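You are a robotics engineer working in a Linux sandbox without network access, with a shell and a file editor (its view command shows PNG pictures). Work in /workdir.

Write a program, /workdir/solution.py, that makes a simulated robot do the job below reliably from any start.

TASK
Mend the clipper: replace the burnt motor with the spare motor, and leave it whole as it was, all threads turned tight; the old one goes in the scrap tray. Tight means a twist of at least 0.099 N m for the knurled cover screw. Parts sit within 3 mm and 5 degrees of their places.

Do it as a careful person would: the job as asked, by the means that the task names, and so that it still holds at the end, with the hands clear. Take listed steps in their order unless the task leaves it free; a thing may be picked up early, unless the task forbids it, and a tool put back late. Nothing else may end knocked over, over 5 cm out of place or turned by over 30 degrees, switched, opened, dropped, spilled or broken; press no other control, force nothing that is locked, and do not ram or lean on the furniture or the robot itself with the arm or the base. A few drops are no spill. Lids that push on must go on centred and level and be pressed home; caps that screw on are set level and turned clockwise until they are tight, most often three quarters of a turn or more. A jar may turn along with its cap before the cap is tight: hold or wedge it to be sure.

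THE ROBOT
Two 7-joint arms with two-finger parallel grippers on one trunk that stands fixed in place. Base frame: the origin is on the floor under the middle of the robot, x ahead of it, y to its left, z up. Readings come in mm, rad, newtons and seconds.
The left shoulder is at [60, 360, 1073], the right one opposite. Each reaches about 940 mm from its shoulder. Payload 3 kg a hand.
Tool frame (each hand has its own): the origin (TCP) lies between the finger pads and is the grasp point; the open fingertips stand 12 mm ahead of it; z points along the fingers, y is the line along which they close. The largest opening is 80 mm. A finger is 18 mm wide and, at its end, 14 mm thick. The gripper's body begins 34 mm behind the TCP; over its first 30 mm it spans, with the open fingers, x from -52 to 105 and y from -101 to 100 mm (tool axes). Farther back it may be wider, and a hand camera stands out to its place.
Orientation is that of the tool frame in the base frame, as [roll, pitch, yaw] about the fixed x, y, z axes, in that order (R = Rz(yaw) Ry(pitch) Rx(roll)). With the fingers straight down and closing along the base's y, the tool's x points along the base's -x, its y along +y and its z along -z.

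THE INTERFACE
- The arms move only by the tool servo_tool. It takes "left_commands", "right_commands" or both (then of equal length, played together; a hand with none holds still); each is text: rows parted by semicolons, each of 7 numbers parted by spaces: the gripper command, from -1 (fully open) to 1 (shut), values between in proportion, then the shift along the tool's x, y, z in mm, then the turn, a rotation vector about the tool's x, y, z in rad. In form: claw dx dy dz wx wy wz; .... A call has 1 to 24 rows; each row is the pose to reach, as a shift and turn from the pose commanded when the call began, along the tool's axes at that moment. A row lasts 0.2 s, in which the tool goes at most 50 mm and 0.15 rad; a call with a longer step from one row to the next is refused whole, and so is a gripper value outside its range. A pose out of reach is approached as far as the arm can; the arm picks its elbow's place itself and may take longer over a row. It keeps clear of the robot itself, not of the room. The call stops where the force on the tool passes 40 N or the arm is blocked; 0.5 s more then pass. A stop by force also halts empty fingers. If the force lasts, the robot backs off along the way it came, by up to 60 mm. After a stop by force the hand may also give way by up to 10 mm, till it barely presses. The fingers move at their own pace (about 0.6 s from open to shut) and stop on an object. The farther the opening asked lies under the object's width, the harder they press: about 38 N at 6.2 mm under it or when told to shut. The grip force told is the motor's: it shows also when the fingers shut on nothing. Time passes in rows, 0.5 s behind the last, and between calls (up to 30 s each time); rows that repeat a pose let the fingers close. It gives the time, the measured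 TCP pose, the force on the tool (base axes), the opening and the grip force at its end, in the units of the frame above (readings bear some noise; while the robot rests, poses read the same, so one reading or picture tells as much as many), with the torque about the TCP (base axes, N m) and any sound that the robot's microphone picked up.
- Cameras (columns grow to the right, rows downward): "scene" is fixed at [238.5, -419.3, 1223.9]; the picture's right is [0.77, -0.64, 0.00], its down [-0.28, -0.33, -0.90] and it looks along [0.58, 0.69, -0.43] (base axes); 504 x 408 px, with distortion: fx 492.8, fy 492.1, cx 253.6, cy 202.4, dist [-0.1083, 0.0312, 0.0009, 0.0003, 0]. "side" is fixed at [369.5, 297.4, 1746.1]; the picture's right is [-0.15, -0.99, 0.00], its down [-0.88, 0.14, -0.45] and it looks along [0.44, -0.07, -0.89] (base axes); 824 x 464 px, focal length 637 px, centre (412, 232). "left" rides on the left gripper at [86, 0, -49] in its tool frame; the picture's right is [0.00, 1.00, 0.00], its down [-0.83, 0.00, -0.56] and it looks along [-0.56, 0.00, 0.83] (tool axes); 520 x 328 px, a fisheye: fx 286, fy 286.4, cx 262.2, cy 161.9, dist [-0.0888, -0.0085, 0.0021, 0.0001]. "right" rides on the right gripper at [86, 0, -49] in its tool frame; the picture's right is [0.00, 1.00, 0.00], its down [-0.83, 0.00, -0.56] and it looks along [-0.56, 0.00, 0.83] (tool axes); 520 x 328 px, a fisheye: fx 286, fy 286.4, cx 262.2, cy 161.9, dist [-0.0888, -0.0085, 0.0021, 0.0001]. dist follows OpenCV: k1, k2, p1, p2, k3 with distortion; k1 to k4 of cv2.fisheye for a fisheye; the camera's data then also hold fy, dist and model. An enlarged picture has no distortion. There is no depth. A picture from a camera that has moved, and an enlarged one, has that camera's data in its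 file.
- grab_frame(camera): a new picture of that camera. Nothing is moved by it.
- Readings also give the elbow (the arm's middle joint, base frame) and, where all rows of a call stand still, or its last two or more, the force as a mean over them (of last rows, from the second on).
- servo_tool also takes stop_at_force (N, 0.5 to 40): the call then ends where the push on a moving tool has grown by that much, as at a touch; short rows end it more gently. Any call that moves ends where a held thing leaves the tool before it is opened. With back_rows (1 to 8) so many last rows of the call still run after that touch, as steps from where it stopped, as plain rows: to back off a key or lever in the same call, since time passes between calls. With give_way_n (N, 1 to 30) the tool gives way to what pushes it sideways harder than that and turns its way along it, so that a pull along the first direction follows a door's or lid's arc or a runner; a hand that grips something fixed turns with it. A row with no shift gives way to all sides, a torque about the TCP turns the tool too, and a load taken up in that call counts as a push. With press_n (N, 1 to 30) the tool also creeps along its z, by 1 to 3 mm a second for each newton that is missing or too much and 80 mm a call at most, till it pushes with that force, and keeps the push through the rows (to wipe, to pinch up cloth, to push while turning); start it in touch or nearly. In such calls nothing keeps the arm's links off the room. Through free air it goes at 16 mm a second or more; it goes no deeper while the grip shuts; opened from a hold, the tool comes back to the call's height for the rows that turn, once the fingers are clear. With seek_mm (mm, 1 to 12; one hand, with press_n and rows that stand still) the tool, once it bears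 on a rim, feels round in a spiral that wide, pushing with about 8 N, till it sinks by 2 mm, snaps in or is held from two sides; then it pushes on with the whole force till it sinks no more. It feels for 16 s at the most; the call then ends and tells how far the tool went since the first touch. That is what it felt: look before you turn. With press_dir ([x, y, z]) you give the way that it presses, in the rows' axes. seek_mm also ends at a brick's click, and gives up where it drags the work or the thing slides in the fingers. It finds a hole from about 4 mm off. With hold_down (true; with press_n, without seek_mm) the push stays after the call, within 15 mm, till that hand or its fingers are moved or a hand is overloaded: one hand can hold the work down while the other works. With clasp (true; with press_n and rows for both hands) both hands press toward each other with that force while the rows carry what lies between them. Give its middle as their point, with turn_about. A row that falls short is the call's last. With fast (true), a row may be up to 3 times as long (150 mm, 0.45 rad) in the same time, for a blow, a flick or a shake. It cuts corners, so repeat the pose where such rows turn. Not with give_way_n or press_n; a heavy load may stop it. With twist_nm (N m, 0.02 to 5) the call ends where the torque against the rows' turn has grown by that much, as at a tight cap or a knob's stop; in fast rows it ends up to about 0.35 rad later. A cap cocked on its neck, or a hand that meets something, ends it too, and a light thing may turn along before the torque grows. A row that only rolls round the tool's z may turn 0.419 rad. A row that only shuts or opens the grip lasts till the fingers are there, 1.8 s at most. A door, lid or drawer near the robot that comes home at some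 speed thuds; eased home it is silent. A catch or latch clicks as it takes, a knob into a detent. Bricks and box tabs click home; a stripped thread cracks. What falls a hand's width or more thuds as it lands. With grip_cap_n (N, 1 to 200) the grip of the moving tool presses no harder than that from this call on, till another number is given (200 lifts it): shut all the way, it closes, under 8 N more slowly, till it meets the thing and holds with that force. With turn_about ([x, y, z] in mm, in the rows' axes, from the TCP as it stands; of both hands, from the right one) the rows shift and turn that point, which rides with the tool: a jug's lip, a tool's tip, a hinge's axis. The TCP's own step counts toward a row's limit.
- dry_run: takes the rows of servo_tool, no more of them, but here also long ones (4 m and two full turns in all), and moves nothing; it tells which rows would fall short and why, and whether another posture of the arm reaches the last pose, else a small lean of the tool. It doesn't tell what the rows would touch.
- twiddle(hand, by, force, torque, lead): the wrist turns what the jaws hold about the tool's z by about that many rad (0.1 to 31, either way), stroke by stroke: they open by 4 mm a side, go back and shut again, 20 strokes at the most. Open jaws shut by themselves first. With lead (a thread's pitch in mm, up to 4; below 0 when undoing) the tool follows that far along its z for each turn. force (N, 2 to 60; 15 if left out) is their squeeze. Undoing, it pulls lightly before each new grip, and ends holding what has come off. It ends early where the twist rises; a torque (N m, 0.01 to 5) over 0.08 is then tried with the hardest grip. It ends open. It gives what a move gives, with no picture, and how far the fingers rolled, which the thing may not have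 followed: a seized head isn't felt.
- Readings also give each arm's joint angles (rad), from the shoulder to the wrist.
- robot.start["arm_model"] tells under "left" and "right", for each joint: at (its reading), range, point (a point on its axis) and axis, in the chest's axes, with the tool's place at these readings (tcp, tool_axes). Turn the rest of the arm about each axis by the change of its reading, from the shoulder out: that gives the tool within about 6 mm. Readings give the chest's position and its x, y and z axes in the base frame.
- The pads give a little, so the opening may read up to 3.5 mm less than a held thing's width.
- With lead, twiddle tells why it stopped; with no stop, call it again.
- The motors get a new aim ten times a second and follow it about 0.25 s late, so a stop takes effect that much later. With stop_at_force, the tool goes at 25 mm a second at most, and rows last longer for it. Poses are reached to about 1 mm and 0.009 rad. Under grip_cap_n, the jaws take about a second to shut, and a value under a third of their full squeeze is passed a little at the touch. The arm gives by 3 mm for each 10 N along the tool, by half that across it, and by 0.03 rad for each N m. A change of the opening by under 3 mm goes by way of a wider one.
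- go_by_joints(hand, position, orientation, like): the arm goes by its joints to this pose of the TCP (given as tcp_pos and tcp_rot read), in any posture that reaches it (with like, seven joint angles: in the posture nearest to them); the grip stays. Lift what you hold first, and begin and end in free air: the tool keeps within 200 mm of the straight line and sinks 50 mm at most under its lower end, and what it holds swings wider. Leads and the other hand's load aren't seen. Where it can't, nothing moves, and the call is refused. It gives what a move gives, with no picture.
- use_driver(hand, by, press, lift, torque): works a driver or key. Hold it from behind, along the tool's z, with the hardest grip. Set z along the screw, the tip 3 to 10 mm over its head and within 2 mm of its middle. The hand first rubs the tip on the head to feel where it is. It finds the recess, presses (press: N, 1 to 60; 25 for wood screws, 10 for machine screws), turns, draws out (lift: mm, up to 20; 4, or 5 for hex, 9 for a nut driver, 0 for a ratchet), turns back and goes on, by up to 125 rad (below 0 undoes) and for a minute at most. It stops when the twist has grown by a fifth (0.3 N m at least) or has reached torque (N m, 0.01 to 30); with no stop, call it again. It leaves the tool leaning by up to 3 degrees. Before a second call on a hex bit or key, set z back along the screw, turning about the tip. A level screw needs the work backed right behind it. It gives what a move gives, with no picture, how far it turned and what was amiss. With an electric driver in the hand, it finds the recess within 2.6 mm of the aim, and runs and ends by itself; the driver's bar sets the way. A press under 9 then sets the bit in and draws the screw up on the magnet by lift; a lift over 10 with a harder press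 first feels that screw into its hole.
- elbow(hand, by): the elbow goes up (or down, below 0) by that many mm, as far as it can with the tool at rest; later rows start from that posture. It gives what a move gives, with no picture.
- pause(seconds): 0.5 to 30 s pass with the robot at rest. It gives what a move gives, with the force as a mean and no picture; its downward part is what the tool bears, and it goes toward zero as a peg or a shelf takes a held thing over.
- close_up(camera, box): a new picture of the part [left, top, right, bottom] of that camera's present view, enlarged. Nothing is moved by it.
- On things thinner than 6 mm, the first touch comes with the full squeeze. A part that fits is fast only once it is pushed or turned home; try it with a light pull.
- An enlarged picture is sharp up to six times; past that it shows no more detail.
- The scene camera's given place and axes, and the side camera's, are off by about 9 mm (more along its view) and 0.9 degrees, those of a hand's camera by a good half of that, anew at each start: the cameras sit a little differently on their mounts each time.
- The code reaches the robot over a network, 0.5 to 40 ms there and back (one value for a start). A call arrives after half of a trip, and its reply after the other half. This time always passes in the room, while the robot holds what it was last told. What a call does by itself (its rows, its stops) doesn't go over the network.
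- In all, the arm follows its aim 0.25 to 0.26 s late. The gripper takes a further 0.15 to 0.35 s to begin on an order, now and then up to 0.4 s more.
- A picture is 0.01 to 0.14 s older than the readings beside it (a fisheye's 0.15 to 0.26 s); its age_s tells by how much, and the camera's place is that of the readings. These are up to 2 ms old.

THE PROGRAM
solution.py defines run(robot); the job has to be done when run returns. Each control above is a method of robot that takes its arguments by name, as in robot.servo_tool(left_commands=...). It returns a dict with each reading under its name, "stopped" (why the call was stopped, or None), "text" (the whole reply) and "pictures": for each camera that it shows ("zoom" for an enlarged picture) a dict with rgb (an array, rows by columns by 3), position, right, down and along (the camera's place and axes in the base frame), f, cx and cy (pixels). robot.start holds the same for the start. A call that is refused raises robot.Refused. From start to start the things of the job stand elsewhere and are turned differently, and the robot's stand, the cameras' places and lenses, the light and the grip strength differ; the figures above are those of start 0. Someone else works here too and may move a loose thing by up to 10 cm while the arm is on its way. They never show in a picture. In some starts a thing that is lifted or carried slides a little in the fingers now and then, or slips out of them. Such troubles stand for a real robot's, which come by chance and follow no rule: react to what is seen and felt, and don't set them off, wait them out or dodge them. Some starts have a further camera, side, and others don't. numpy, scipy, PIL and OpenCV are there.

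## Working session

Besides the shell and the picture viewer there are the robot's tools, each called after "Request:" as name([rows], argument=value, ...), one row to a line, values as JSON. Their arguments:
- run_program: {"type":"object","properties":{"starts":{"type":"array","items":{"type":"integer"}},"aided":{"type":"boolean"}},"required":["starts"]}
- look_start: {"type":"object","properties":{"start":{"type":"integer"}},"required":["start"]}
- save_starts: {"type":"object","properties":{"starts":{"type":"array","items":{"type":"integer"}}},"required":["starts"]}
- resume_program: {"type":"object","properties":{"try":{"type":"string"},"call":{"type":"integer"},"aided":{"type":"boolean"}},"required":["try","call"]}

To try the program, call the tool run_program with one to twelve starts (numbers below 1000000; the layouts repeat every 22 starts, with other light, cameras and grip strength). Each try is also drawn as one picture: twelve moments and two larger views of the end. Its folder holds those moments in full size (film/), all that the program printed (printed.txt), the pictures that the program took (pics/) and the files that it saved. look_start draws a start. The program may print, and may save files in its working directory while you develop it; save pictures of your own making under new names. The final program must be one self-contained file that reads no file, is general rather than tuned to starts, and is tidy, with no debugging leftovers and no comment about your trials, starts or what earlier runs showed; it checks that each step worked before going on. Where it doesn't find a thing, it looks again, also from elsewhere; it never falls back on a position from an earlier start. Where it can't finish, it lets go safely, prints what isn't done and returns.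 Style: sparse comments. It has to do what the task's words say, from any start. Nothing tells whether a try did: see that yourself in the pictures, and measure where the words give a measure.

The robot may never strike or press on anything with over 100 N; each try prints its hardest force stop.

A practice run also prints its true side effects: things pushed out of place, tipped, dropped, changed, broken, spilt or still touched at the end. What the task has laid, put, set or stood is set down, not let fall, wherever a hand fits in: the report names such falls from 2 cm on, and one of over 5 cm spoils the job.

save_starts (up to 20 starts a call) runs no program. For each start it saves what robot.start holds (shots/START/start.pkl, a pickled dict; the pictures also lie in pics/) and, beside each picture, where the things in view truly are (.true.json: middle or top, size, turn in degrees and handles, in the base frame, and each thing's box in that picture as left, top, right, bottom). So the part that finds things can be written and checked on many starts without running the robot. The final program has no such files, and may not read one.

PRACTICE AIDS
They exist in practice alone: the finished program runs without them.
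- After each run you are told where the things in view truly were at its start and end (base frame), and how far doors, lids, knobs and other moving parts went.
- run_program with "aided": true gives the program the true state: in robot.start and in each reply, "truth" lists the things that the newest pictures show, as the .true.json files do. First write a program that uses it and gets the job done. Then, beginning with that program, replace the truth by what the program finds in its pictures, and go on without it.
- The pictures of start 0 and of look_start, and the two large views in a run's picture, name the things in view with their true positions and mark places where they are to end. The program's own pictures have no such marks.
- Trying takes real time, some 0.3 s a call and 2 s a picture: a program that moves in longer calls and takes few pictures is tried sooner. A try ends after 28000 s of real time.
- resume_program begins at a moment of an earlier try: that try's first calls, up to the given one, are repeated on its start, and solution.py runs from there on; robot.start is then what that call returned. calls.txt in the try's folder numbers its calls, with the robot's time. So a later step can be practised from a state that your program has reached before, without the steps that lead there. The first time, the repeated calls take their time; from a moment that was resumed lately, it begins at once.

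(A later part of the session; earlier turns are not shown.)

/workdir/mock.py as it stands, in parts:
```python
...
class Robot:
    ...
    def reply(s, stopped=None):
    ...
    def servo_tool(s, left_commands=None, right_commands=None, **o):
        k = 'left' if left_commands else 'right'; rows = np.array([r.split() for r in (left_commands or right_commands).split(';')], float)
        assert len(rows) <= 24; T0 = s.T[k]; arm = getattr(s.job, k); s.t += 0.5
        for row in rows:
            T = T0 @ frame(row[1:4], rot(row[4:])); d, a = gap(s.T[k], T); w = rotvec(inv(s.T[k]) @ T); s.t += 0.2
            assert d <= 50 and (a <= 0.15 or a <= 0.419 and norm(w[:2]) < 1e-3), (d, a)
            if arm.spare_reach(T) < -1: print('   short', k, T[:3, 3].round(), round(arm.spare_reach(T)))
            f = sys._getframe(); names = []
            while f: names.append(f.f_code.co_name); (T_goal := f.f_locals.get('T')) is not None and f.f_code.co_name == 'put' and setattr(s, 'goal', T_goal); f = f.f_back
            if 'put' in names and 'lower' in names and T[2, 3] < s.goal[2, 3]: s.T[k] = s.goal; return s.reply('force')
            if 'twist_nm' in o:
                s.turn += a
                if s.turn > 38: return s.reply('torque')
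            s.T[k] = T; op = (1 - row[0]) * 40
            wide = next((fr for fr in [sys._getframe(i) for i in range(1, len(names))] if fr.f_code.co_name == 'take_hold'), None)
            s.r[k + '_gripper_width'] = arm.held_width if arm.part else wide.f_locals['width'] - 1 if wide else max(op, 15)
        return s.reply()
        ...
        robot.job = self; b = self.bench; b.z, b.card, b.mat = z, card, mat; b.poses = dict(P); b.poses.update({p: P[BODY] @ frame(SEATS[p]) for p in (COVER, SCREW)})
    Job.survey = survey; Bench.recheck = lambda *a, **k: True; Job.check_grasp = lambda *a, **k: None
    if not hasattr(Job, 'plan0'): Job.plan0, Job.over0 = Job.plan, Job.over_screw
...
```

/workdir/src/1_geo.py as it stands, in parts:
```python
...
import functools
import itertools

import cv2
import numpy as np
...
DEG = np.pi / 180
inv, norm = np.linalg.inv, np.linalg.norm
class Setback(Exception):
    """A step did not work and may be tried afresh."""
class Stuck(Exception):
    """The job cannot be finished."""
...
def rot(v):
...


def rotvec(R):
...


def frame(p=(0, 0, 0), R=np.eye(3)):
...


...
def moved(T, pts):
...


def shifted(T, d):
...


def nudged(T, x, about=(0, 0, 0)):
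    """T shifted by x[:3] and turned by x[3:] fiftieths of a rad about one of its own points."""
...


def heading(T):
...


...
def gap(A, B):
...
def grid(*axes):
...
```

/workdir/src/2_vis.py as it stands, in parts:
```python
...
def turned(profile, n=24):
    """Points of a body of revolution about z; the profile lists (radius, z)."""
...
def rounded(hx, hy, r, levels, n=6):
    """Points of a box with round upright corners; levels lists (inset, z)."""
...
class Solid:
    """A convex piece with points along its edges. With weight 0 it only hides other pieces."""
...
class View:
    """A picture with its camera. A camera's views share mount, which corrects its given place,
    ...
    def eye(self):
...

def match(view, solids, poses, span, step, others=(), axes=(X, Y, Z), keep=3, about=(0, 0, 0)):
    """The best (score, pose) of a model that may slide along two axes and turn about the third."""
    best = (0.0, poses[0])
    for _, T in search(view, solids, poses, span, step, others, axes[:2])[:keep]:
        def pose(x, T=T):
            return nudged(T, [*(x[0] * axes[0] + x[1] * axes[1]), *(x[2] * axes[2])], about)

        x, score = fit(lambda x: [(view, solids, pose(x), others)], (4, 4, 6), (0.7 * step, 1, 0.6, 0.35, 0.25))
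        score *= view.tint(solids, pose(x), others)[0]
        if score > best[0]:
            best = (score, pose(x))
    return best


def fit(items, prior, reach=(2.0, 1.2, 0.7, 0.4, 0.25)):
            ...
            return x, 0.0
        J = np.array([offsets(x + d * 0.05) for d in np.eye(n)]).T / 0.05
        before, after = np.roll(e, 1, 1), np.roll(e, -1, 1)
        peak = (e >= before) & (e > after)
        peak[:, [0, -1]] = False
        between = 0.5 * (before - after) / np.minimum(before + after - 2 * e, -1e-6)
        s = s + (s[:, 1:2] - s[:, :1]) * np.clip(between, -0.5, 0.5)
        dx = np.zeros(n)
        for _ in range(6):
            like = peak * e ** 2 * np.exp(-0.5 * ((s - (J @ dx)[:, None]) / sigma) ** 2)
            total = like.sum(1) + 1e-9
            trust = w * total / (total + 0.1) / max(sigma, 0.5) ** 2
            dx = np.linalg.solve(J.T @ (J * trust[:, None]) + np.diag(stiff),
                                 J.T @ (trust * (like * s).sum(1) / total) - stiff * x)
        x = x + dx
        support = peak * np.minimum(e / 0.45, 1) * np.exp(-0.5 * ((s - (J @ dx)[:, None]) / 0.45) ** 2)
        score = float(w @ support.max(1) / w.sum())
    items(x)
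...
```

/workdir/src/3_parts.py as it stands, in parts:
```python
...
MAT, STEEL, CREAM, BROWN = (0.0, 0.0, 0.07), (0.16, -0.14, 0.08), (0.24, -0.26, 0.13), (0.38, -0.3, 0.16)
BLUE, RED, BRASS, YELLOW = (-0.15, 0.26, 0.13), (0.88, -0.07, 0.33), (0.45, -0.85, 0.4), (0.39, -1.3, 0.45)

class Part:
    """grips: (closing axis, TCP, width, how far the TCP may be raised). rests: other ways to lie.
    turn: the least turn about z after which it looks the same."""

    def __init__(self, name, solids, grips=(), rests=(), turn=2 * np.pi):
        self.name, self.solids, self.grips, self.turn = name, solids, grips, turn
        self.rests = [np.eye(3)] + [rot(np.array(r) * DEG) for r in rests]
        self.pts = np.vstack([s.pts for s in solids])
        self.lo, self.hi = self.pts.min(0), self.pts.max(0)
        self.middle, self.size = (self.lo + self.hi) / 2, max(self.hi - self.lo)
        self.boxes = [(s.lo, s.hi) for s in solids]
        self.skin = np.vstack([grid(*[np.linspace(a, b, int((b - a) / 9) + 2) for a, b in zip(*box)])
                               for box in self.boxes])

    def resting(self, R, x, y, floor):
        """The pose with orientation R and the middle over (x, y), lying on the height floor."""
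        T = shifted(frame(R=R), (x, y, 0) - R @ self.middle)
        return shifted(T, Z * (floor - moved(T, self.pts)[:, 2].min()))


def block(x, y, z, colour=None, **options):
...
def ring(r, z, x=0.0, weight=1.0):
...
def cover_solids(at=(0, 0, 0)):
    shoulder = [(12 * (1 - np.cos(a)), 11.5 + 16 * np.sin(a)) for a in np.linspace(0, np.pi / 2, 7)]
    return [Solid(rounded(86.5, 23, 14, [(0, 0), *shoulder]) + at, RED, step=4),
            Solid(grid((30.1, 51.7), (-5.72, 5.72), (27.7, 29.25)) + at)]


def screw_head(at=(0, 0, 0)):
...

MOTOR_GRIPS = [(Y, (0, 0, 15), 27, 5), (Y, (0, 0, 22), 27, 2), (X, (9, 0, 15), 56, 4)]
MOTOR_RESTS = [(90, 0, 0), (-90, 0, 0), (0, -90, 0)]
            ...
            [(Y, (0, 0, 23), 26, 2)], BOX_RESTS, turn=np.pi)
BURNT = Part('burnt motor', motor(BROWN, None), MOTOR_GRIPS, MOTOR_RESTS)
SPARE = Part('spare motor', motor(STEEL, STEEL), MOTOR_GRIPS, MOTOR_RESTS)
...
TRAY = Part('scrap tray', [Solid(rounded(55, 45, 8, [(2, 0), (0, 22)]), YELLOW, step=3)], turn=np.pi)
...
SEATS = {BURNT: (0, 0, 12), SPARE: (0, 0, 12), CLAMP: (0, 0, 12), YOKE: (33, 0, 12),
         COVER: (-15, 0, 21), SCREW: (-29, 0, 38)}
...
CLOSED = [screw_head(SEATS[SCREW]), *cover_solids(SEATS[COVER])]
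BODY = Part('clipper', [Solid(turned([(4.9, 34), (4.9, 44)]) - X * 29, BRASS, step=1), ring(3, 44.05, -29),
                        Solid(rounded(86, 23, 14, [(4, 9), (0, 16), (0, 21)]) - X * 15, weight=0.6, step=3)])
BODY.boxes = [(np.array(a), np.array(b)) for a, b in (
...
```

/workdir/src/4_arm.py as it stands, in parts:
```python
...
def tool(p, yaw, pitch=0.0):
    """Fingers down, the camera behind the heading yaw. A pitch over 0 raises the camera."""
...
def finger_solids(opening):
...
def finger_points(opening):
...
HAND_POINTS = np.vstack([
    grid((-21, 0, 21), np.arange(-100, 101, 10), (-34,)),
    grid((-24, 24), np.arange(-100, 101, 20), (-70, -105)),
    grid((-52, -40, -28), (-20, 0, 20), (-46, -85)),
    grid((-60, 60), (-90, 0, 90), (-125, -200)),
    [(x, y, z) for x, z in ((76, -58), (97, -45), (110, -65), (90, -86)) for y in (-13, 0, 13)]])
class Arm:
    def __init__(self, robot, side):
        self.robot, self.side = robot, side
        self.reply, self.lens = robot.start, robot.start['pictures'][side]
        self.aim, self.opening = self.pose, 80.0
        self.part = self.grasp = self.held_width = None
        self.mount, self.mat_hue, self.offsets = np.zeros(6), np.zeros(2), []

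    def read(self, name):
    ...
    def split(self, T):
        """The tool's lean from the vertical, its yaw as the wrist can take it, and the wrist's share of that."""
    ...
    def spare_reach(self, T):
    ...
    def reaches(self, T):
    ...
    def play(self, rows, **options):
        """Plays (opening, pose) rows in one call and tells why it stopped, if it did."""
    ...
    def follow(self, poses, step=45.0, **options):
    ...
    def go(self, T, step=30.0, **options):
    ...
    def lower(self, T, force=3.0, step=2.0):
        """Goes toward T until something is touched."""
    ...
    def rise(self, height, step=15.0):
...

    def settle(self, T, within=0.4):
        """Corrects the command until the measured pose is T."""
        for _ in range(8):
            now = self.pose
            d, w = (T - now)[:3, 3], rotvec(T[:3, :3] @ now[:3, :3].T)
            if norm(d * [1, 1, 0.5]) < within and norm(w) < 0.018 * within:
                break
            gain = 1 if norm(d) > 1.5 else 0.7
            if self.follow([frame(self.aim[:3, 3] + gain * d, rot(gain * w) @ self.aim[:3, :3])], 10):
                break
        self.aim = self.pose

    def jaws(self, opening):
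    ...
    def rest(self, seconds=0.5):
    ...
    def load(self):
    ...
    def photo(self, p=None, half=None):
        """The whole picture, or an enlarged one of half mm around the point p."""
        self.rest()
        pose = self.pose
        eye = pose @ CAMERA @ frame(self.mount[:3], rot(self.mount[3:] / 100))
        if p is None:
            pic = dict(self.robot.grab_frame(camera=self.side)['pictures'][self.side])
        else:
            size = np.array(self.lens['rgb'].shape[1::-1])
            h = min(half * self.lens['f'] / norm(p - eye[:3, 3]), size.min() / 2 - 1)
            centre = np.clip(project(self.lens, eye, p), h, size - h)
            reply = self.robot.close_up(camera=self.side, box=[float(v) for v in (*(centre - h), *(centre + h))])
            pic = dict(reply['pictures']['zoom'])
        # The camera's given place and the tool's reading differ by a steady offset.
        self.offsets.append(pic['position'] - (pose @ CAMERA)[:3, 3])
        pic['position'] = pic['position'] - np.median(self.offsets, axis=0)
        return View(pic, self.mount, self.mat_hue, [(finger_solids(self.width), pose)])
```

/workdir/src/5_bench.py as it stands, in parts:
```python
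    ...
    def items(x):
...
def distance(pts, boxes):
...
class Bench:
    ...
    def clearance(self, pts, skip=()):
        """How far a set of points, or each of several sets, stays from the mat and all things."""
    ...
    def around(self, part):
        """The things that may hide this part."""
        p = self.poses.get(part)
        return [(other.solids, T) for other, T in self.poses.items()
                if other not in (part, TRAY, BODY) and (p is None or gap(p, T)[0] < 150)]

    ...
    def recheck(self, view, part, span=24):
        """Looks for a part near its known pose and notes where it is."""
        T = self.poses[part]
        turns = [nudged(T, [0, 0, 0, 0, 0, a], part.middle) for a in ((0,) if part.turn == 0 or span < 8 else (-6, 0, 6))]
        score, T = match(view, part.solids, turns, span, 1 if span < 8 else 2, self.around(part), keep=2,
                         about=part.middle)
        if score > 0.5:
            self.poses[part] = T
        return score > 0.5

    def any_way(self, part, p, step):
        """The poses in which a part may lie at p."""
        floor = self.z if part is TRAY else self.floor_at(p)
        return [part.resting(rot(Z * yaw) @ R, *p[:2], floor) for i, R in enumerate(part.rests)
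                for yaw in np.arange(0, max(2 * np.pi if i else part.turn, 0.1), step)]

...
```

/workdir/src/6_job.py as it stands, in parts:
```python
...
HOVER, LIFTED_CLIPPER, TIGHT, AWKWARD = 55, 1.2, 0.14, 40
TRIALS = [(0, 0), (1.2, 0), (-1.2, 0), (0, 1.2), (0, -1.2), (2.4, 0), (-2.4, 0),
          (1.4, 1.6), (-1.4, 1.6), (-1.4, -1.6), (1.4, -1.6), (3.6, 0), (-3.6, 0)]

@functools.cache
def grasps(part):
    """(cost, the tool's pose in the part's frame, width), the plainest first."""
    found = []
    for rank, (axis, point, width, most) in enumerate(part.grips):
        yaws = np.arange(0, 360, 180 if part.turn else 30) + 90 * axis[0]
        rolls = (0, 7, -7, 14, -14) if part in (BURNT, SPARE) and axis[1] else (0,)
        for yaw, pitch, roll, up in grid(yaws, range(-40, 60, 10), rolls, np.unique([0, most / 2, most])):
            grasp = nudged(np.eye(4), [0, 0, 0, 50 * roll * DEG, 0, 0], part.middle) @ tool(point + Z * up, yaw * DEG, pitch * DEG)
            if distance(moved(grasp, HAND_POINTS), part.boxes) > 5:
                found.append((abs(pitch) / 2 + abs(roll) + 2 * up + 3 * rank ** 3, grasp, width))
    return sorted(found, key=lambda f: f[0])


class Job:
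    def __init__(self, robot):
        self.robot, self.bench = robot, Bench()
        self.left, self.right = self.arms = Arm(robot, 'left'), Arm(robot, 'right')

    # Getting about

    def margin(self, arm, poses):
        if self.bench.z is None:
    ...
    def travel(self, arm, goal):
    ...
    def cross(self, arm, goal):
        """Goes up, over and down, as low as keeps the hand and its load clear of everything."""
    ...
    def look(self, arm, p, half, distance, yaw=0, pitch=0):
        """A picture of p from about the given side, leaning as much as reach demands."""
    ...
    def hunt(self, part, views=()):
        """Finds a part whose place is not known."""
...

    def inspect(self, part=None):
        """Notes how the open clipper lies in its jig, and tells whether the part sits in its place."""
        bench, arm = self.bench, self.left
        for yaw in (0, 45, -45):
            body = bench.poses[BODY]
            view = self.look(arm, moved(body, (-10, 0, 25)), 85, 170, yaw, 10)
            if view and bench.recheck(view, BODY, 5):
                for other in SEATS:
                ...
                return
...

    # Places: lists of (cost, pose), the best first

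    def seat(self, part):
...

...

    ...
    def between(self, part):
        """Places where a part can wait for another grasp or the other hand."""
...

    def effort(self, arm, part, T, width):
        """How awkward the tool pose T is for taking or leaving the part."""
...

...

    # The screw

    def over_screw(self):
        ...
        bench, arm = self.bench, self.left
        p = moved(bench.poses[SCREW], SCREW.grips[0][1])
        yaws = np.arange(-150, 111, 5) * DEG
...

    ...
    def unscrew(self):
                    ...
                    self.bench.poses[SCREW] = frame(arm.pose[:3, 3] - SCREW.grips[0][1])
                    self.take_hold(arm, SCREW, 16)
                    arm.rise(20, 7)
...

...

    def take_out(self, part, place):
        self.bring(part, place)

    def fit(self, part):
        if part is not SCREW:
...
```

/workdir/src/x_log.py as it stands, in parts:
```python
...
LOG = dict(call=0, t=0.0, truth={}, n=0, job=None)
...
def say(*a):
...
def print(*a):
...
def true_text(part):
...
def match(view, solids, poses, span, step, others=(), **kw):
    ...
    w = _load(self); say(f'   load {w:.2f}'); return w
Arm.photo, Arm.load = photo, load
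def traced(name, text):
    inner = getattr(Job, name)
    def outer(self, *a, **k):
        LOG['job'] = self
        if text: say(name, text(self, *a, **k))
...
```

View /workdir/v/a.png

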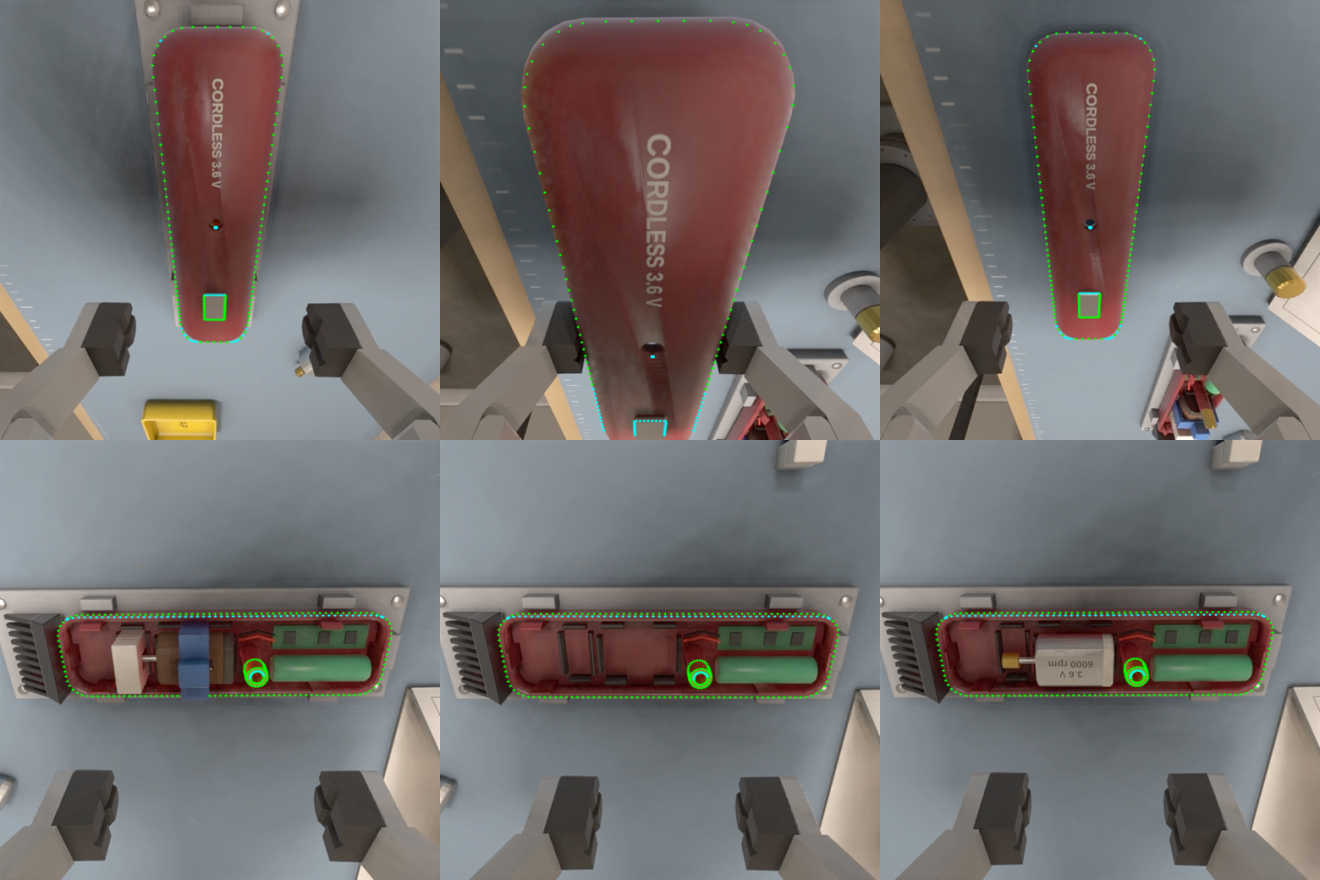

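```bash
cd /workdir; python3 - <<'E'
s=open('src/3_parts.py').read()
s=s.replace('''    shoulder = [(12 * (1 - np.cos(a)), 11.5 + 16 * np.sin(a)) for a in np.linspace(0, np.pi / 2, 7)]
    return [Solid(rounded(86.5, 23, 14, [(0, 0), *shoulder]) + at, RED, step=4),''','''    shoulder = [(11 * (1 - np.cos(a)), 13.3 + 14.6 * np.sin(a)) for a in np.linspace(0, np.pi / 2, 7)]
    return [Solid(rounded(85, 22.8, 12.4, [(0, 0), *shoulder]) + at, RED, step=4),''')
a=s.index("MOTOR_GRIPS ="); b=s.index("BURNT = Part")
s=s[:a]+'''MOTOR_GRIPS = [Grip(Y, (0, 0, 15), 27, lift=5, roll=14), Grip(Y, (0, 0, 22), 27, roll=14, cost=3),
               Grip(X, (9, 0, 15), 56, lift=4, cost=24)]
MOTOR_RESTS = [(90, 0, 0), (-90, 0, 0), (0, -90, 0)]
BOX_RESTS = [(0, 90, 0), (90, 0, 0), (180, 0, 0)]

SCREW = Part('screw', [screw_head(), Solid(turned([(2, 0.5), (2, 11)], 12), step=1)],
             [Grip(Y, (0, 0, 24.5), 16, lift=0)], [(0, 90, 0), (180, 0, 0)], turn=0)
COVER = Part('cover', cover_solids(), [Grip(Y, (x, 0, 17), 46, cost=abs(x) / 4) for x in (0, 20, 40)],
             [(90, 0, 0), (180, 0, 0)])
CLAMP = Part('clamp', [block((-6.6, 6.6), (-17.3, 17.3), (20.8, 23.5), BLUE),
                       block((-6.6, 6.6), (-5.9, 5.9), (23.5, 31.7), BLUE),
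                       *[block((-6.6, 6.6), (s * 14.4, s * 17.3), (0, 20.8), BLUE) for s in (1, -1)]],
             [Grip(Y, (0, 0, 24.5), 35), Grip(X, (0, 0, 33.2), 13.2, play=4, lift=0, cost=20)], BOX_RESTS, turn=np.pi)
YOKE = Part('yoke', [block((-6, 6), (-13, 13), (15, 24), CREAM),
                     *[block((-6, 6), (s * 4.5, s * 13), (0, 15), CREAM) for s in (1, -1)]],
            [Grip(Y, (0, 0, 22.5), 26)], BOX_RESTS, turn=np.pi)
'''+s[b:]
s=s.replace('''class Part:
    """grips: (closing axis, TCP, width, how far the TCP may be raised). rests: other ways to lie.
    turn: the least turn about z after which it looks the same."""
''','''@dataclass
class Grip:
    axis: np.ndarray  # along which the fingers close
    point: tuple
    width: float
    play: float = 15  # how much wider the fingers open
    lift: float = 2  # how much higher they may take it
    roll: float = 0  # how far they may lean sideways, in degrees
    cost: float = 0


class Part:
    """rests: its other ways to lie. turn: the least turn about z after which it looks the same."""
''')
s=s.replace('''BODY = Part('clipper', [Solid(turned([(4.9, 34), (4.9, 44)]) - X * 29, BRASS, step=1), ring(3, 44.05, -29),
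                        Solid(rounded(86, 23, 14, [(4, 9), (0, 16), (0, 21)]) - X * 15, weight=0.6, step=3)])''','''BODY = Part('clipper', [Solid(turned([(4.95, 33.5), (4.95, 43.3)]) - X * 29, BRASS, step=1), ring(3.2, 43.35, -29),
                        Solid(rounded(85.2, 22.7, 11, [(4, 9), (0, 16), (0, 20.7)]) - X * 15, weight=0.6, step=3)])''')
open('src/3_parts.py','w').write(s)
s=open('src/1_geo.py').read()
s=s.replace("import itertools\n","import itertools\nfrom dataclasses import dataclass\n")
open('src/1_geo.py','w').write(s)

s=open('src/2_vis.py').read()
s=s.replace("keep=3, about=(0, 0, 0)):","keep=3, about=(0, 0, 0), prior=(4, 4, 6)):").replace("others)], (4, 4, 6), (0.7","others)], prior, (0.7")
open('src/2_vis.py','w').write(s)

s=open('src/4_arm.py').read()
s=s.replace("self.part = self.grasp = self.held_width = None","self.part = self.grasp = self.grip = None")
s=s.replace('''        return View(pic, self.mount, self.mat_hue, [(finger_solids(self.width), pose)])''','''        return View(pic, self.mount, self.mat_hue, [(finger_solids(self.width), pose)])''')
s=s.replace("def settle(self, T, within=0.4):","def settle(self, T, within=0.6):").replace("for _ in range(8):\n            now","for _ in range(6):\n            now")
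open('src/4_arm.py','w').write(s)

s=open('src/5_bench.py').read()
s=s.replace('''        return [(other.solids, T) for other, T in self.poses.items()
                if other not in (part, TRAY, BODY) and (p is None or gap(p, T)[0] < 150)]''','''        return [(other.solids[:1] if other is BODY else other.solids, T) for other, T in self.poses.items()
                if other not in (part, TRAY) and (p is None or gap(p, T)[0] < 150)]''')
s=s.replace('''        if score > 0.5:
            self.poses[part] = T
        return score > 0.5
''','''        if score > 0.42:
            self.poses[part] = T
        return score > 0.42
''')
s=s.replace('''    def any_way(self''','''    def refit_clipper(self, views):
        """Notes how the open clipper lies in its jig. The parts that sit in it go along."""
        was, others = self.poses[BODY], self.around(BODY)
        first = match(views[0], BODY.solids, [was], 6, 1, others)[1]

        def pose(x):
            return nudged(first, [*x[:3], 0, 0, x[3]])

        x, score = fit(lambda x: [(v, BODY.solids, pose(x), others) for v in views], (3, 3, 1, 3), (1.5, 1, 0.6, 0.35, 0.25))
        if score > 0.45:
            change = pose(x * (1, 1, 0, 1)) @ inv(was)
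            self.poses.update({part: change @ T for part, T in self.poses.items() if part is BODY or self.fitted(part)})
        return score > 0.45

    def fitted(self, part):
        return part in SEATS and part in self.poses and gap(self.poses[part], self.poses[BODY] @ frame(SEATS[part]))[0] < 8

    def any_way(self''')
open('src/5_bench.py','w').write(s)

s=open('src/6_job.py').read()
a=s.index("@functools.cache"); b=s.index("class Job:")
s=s[:a]+'''@functools.cache
def grasps(part):
    """(cost, the tool's pose in the part's frame, grip), the plainest first."""
    found = []
    for grip in part.grips:
        yaws = np.arange(0, 360, 180 if part.turn else 30) + 90 * grip.axis[0]
        rolls, lifts = np.unique(np.linspace(-grip.roll, grip.roll, 5)), np.unique(np.linspace(0, grip.lift, 3))
        for yaw, pitch, roll, lift in grid(yaws, range(-40, 60, 10), rolls, lifts):
            lean = nudged(np.eye(4), [0, 0, 0, 50 * roll * DEG, 0, 0], part.middle)
            grasp = lean @ tool(grip.point + Z * lift, yaw * DEG, pitch * DEG)
            if distance(moved(grasp, HAND_POINTS), part.boxes) > 5:
                found.append((grip.cost + abs(pitch) / 2 + abs(roll) + 2 * lift, grasp, grip))
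    return sorted(found, key=lambda f: f[0])


'''+s[b:]
a=s.index("    def inspect(self"); b=s.index("    # Places:")
s=s[:a]+'''    def inspect(self):
        """Looks at the open clipper from its side and from its end."""
        for sides in (((0, 5), (-90, 10)), ((40, 0), (-60, -10))):
            p = moved(self.bench.poses[BODY], (-15, 0, 25))
            views = [view for side in sides if (view := self.look(self.left, p, 90, 175, *side))]
            if views and self.bench.refit_clipper(views):
                return
        raise Stuck('the open clipper is not seen where it was')

'''+s[b:]
a=s.index("    def effort(self"); b=s.index("    # The screw")
s=s[:a]+'''    def effort(self, arm, part, T, grip):
        """How awkward the tool pose T is for taking or leaving the part."""
        if not (arm.reaches(T) and arm.reaches(shifted(T, Z * 40)) and arm.reaches(T @ frame(-Z * HOVER))):
            return np.inf
        fingers = self.bench.clearance(moved(T, finger_points(grip.width + grip.play)), [part])
        hand = self.bench.clearance(moved(T, HAND_POINTS), [part])
        if fingers < 0 or hand < 0:
            return np.inf
        return 3 * max(10 - hand, 0) + max(15 - arm.spare_reach(T), 0) + 2 * abs(arm.split(T)[2])

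    def plan(self, part, goals, arms):
        """The cheapest (arm, grasp, grip, goal) that takes the part to one of the goals, and its cost."""
        best, least = None, np.inf
        holder = next((arm for arm in self.arms if arm.part), None)
        for arm in arms:
            if holder:
                options = [(0, arm.grasp, arm.grip)] if arm is holder else []
            else:
                options = grasps(part)
            for cost, grasp, grip in options:
                cost += 10 * (arm is self.right)
                if cost < least and not holder:
                    cost += self.effort(arm, part, self.bench.poses[part] @ grasp, grip)
                for extra, goal in goals:
                    if cost + extra >= least:
                        break
                    total = cost + extra + self.effort(arm, part, goal @ grasp, grip)
                    if total < least:
                        best, least = (arm, grasp, grip, goal), total
        return best, least

    def bring(self, part, place):
        """Takes a part to a place, by way of the mat if one grasp will not do, and tries afresh after setbacks."""
        bench, staged = self.bench, False
        for _ in range(12):
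            try:
                if part not in bench.poses and not any(arm.part for arm in self.arms):
                    self.hunt(part)
                free = [self.left] if bench.fitted(part) else self.arms
                way, (plan, cost) = place, self.plan(part, place(part), free if place == self.tray else [self.left])
                if cost > AWKWARD and place != self.mat and not (staged and plan):
                    detour, first = self.plan(part, self.between(part), free)
                    if first + AWKWARD / 2 < cost:
                        way, plan = self.between, detour
                if not plan:
                    raise Stuck(f'no way to carry the {part.name} was found')
                arm, grasp, grip, goal = plan
                if not arm.part:
                    self.pick(arm, part, grasp, grip)
                self.put(arm, goal, way)
                if way == place:
                    return
                staged = True
            except Setback as setback:
                print(f'{part.name}: {setback}')
        raise Stuck(f'the {part.name} could not be put in its place')

    # Taking and leaving

    def check_hold(self, arm):
        if arm.part and arm.width < 0.5 * arm.grip.width:
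            part, arm.part = arm.part, None
            self.bench.poses[part] = arm.pose @ inv(arm.grasp)
            arm.jaws(60)
            self.hunt(part)
            raise Setback('it slipped from the fingers')

    def check_grasp(self, arm):
        """Sees how the part lies in the fingers. Tells whether it has slid there."""
        part = arm.part
        view = arm.photo(moved(arm.pose @ inv(arm.grasp), part.middle), part.size / 2 + 15)
        self.check_hold(arm)
        pose, about = arm.pose, arm.grasp[:3, 3] + 6 * arm.grasp[:3, 2]
        T, across = pose @ inv(arm.grasp), pose[:3, 1]
        poses = [nudged(T, [0, 0, z, *(across * turn)], about) for z, turn in grid(range(-10, 5), range(-12, 13, 3))]
        score, seen = match(view, part.solids, poses, 0, 1, axes=(np.cross(across, Z), Z, across), about=about,
                            prior=(0.1, 4, 4))
        slid = score > 0.4 and norm(moved(seen, part.pts) - moved(T, part.pts), axis=1).max() > 1.1
        if slid:
            arm.grasp = inv(seen) @ pose
        return slid

    def take_hold(self, arm, part, grip):
        """Shuts the fingers on the part; its pose in the hand follows from the readings."""
        arm.jaws(0)
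        if not grip.width - 4.5 < arm.width < grip.width + 2:
            arm.jaws(grip.width + grip.play)
            arm.go(arm.aim @ frame(-Z * HOVER))
            raise Setback('the fingers did not close on it as they should')
        arm.part, arm.grasp, arm.grip = part, inv(self.bench.poses.pop(part)) @ arm.pose, grip

    def pick(self, arm, part, grasp, grip):
        bench, fitted = self.bench, self.bench.fitted(part)
        was = bench.poses[part]
        arm.opening = max(grip.width + grip.play, 36)
        self.travel(arm, was @ grasp @ frame(-Z * HOVER))
        if not bench.recheck(arm.photo(moved(was, part.middle), part.size / 2 + 25), part, 5 if fitted else 24):
            self.hunt(part)
            raise Setback('it was not where it had been')
        if gap(was, bench.poses[part])[0] > 8 or (part.turn and gap(was, bench.poses[part])[1] > 0.15):
            raise Setback('it has moved')
        T = bench.poses[part] @ grasp if part.turn else shifted(was @ grasp, (bench.poses[part] - was)[:3, 3])
        arm.opening, above = grip.width + grip.play, T @ frame(-Z * 24)
        arm.go(above)
        arm.settle(above, min(grip.play / 10, 1))
        if not arm.lower(T, 4, 4):
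            arm.settle(T, 0.8)
        elif gap(arm.pose, T)[0] > 3:
            arm.go(T @ frame(-Z * HOVER))
            raise Setback('the fingers met something on their way down')
        self.take_hold(arm, part, grip)
        centred = (inv(grasp) @ arm.grasp)[:3, 3] * (1, 0, 1) if part.turn else (inv(T) @ arm.pose)[2, 3] * Z
        arm.grasp = grasp @ frame(centred)
        if fitted:
            self.draw_out(arm)
        arm.rise(20, 7)
        self.check_hold(arm)

    def draw_out(self, arm):
        """Lifts a part off its seat. If it snaps in, a slight twist braces the clipper in its jig."""
        start = arm.aim
        for way in (0, 1, -1, 1, -1)[arm.part is CLAMP:]:
            for _ in range(6 * abs(way)):
                arm.go(frame(arm.aim[:3, 3], rot(Z * way * 0.015) @ arm.aim[:3, :3]))
                if abs(arm.read('moment')[2]) > 0.5:
                    break
            arm.rise(8, 0.7 if way else 2)
            arm.go(shifted(start, Z * 9))
            if arm.load() < LIFTED_CLIPPER:
                return
            arm.go(start, 2)
        self.let_go(arm)
        raise Setback('it does not come off the clipper')

    def let_go(self, arm):
        part, T = arm.part, arm.pose @ inv(arm.grasp)
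        arm.part, self.bench.poses[part] = None, T
        arm.jaws(arm.grip.width + arm.grip.play)
        arm.go(arm.aim @ frame(-Z * HOVER), 15)

    def height(self, arm, goal):
        """How far the held part is above its goal."""
        return (moved(arm.pose @ inv(arm.grasp), arm.part.middle) - moved(goal, arm.part.middle))[2]

    def insert(self, arm, goal):
        part = arm.part
        for offset in TRIALS:
            T = goal @ frame((*offset, 0)) @ arm.grasp
            above = shifted(T, Z * (14 if part is COVER else 11))
            arm.go(above, 5)
            arm.settle(above, 0.5)
            arm.lower(shifted(T, -Z * 6))
            if part is not SCREW and self.height(arm, goal) < 3:
                arm.lower(shifted(arm.aim, -Z * 5), 6, 1)
            self.check_hold(arm)
            if self.height(arm, goal) < 1.8 or self.check_grasp(arm) and self.height(arm, goal) < 1.8:
                return
            arm.rise(above[2, 3] - arm.aim[2, 3], 4)
        arm.rise(20)
        raise Setback('it does not go down into its place')

    def put(self, arm, goal, place):
        bench, part, snug = self.bench, arm.part, place in (self.seat, self.stand)
        self.travel(arm, shifted(goal, Z * 30) @ arm.grasp)
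        if self.check_grasp(arm):
            raise Setback('it slid in the fingers')
        if place == self.tray:
            was, view = bench.poses[TRAY], arm.photo(bench.poses[TRAY][:3, 3], 85)
            view.hidden_by.append((part.solids, arm.pose @ inv(arm.grasp)))
            if not bench.recheck(view, TRAY):
                self.hunt(TRAY)
                raise Setback('the tray was not where it had been')
            if gap(was, bench.poses[TRAY])[0] > 4 or gap(was, bench.poses[TRAY])[1] > 0.1:
                raise Setback('the tray has moved')
        if snug:
            self.insert(arm, goal)
        else:
            arm.lower(shifted(goal, Z * 10) @ arm.grasp, 4, 4) or arm.lower(shifted(goal, -Z * 6) @ arm.grasp)
            self.check_hold(arm)
            if self.height(arm, goal) > 8:
                arm.rise(20)
                raise Setback('something is in its way')
        self.let_go(arm)
        bench.poses[part] = goal
        if not bench.recheck(arm.photo(moved(goal, part.middle), part.size / 2 + 25), part, 6 if snug else 16):
            self.hunt(part)
            raise Setback('it is not seen where it was put')
        off, turn = gap(goal, bench.poses[part])
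        if place == self.seat and (off > 2.8 or part.turn and turn > 4 * DEG):
            raise Setback('it does not sit in its place')

'''+s[b:]
s=s.replace("SCREW.grips[0][1]","SCREW.grips[0].point").replace("self.take_hold(arm, SCREW, 16)","self.take_hold(arm, SCREW, SCREW.grips[0])")
s=s.replace('''    def take_out(self, part, place):
        self.bring(part, place)

''','')
open('src/6_job.py','w').write(s)
s=open('mock.py').read()
s=s.replace("arm.held_width if arm.part else wide.f_locals['width'] - 1 if wide else max(op, 15)","arm.grip.width - 1 if arm.part else wide.f_locals['grip'].width - 1 if wide else max(op, 15)").replace("Job.check_grasp = lambda *a, **k: None","Job.check_grasp = lambda *a, **k: None; Bench.refit_clipper = lambda *a: True")
s=s.replace("(T_goal := f.f_locals.get('T')) is not None and f.f_code.co_name == 'put' and setattr(s, 'goal', T_goal)","f.f_code.co_name == 'put' and arm.part and setattr(s, 'goal', f.f_locals['goal'] @ arm.grasp)")
open('mock.py','w').write(s)
s=open('src/x_log.py').read()
s=s.replace("Arm.photo, Arm.load = photo, load","""Arm.photo, Arm.load = photo, load
_refit = Bench.refit_clipper
def refit(self, views):
    ok = _refit(self, views); T = self.poses[BODY]; say('   refit', ok, T[:3, 3], f'{heading(T) / DEG:.1f}', true_text(BODY), [v.call for v in views]); return ok
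Bench.refit_clipper = refit""")
open('src/x_log.py','w').write(s)
E
python3 mock.py 8 17 14 2>&1 | cut -c1-150
cat > src/x_seek.py <<'E'


_insert = Job.insert
def insert(self, arm, goal):
    part = arm.part
    if part is not CLAMP:
        tests = [((1.5, 0), 'give'), ((0, -2.5), 'give'), ((-1.5, 0), 'seek'), ((0, 3), 'seek')]
        for offset, how in tests:
            T0 = goal @ arm.grasp
            T = goal @ frame((*offset, 0)) @ arm.grasp
            above = shifted(T, Z * (14 if part is COVER else 11))
            arm.go(above, 5); arm.settle(above, 0.5); t0 = LOG['t']
            def rep(tag):
                say('   TEST', part.name, offset, tag, 'd', (arm.pose - T0)[:3, 3] @ goal[:3, :3], 'turn', rotvec(arm.pose @ inv(T0)) / DEG, 'F', arm.read('ft_force'), f"{LOG['t'] - t0:.1f}s", (arm.reply['stopped'] or '')[:250])
            if how == 'give':
                arm.follow([shifted(T, -Z * 6)], 1.5, stop_at_force=6, give_way_n=1); rep('give')
            else:
                arm.lower(shifted(T, -Z * 6)); arm.rest(); rep('touch ' + str(arm.read('mean force')))
                arm.play([(arm.opening, arm.aim)] * 2, press_n=6, seek_mm=4, press_dir=[float(v) for v in -arm.aim[2, :3]]); rep('seek')
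                say([l for l in arm.reply['text'].split('\n') if not l.startswith(('left', 'right', 'chest', 'time'))])
            arm.aim = arm.pose
            arm.rise(16, 3); self.check_grasp(arm); say('      ', true_text(BODY))
    _insert(self, arm, goal)
Job.insert = insert
E
./build.sh src/[0-9]_*.py src/x_log.py src/x_seek.py
```

```text
=== layout 8
arc -50 50
screw        1 left z24 lean 0: [800. 280. 772.] yaw -24 reach 51 hand 16 
cover        13 left z17 lean 0: [790.  80. 780.] yaw -90 reach 15 hand 11 -> [695. 285. 759.] yaw -90 reach 152 hand 24 
clamp        30 left z33 lean 0: [790. 105. 787.] yaw 0 reach 24 hand 35 -> [785. 355. 775.] yaw 0 reach 71 hand 40 
yoke         14 left z22 lean 0: [790.  72. 776.] yaw -90 reach 11 hand 17 -> [695. 190. 764.] yaw -90 reach 136 hand 29 
burnt motor  29 left z24 lean 7: [789. 105. 778.] yaw -90 reach 46 hand 6 -> [704. -58. 770.] yaw -85 reach 45 hand 31 
Traceback (most recent call last):
  File "/workdir/mock.py", line 67, in <module>
    run(robot); print('calls', robot.calls, 'time', round(robot.t))
    ~~~^^^^^^^
  File "sol", line 1251, in run
  File "sol", line 1241, in <lambda>
  File "sol", line 991, in bring
  File "sol", line 1110, in put
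AttributeError: 'str' object has no attribute 'hidden_by'
```

```bash
cd /workdir && ls && wc -l src/*.py
```

```text
__pycache__
base.py
build.sh
dev.py
lab.py
lg
mock.py
mont.py
pics
py
runs
shots
solution.py
src
start0
v
vis.py
   75 src/1_geo.py
  234 src/2_vis.py
  103 src/3_parts.py
  156 src/4_arm.py
  186 src/5_bench.py
  503 src/6_job.py
   42 src/x_gather.py
   13 src/x_hand.py
   86 src/x_log.py
   24 src/x_seek.py
 1422 total
```

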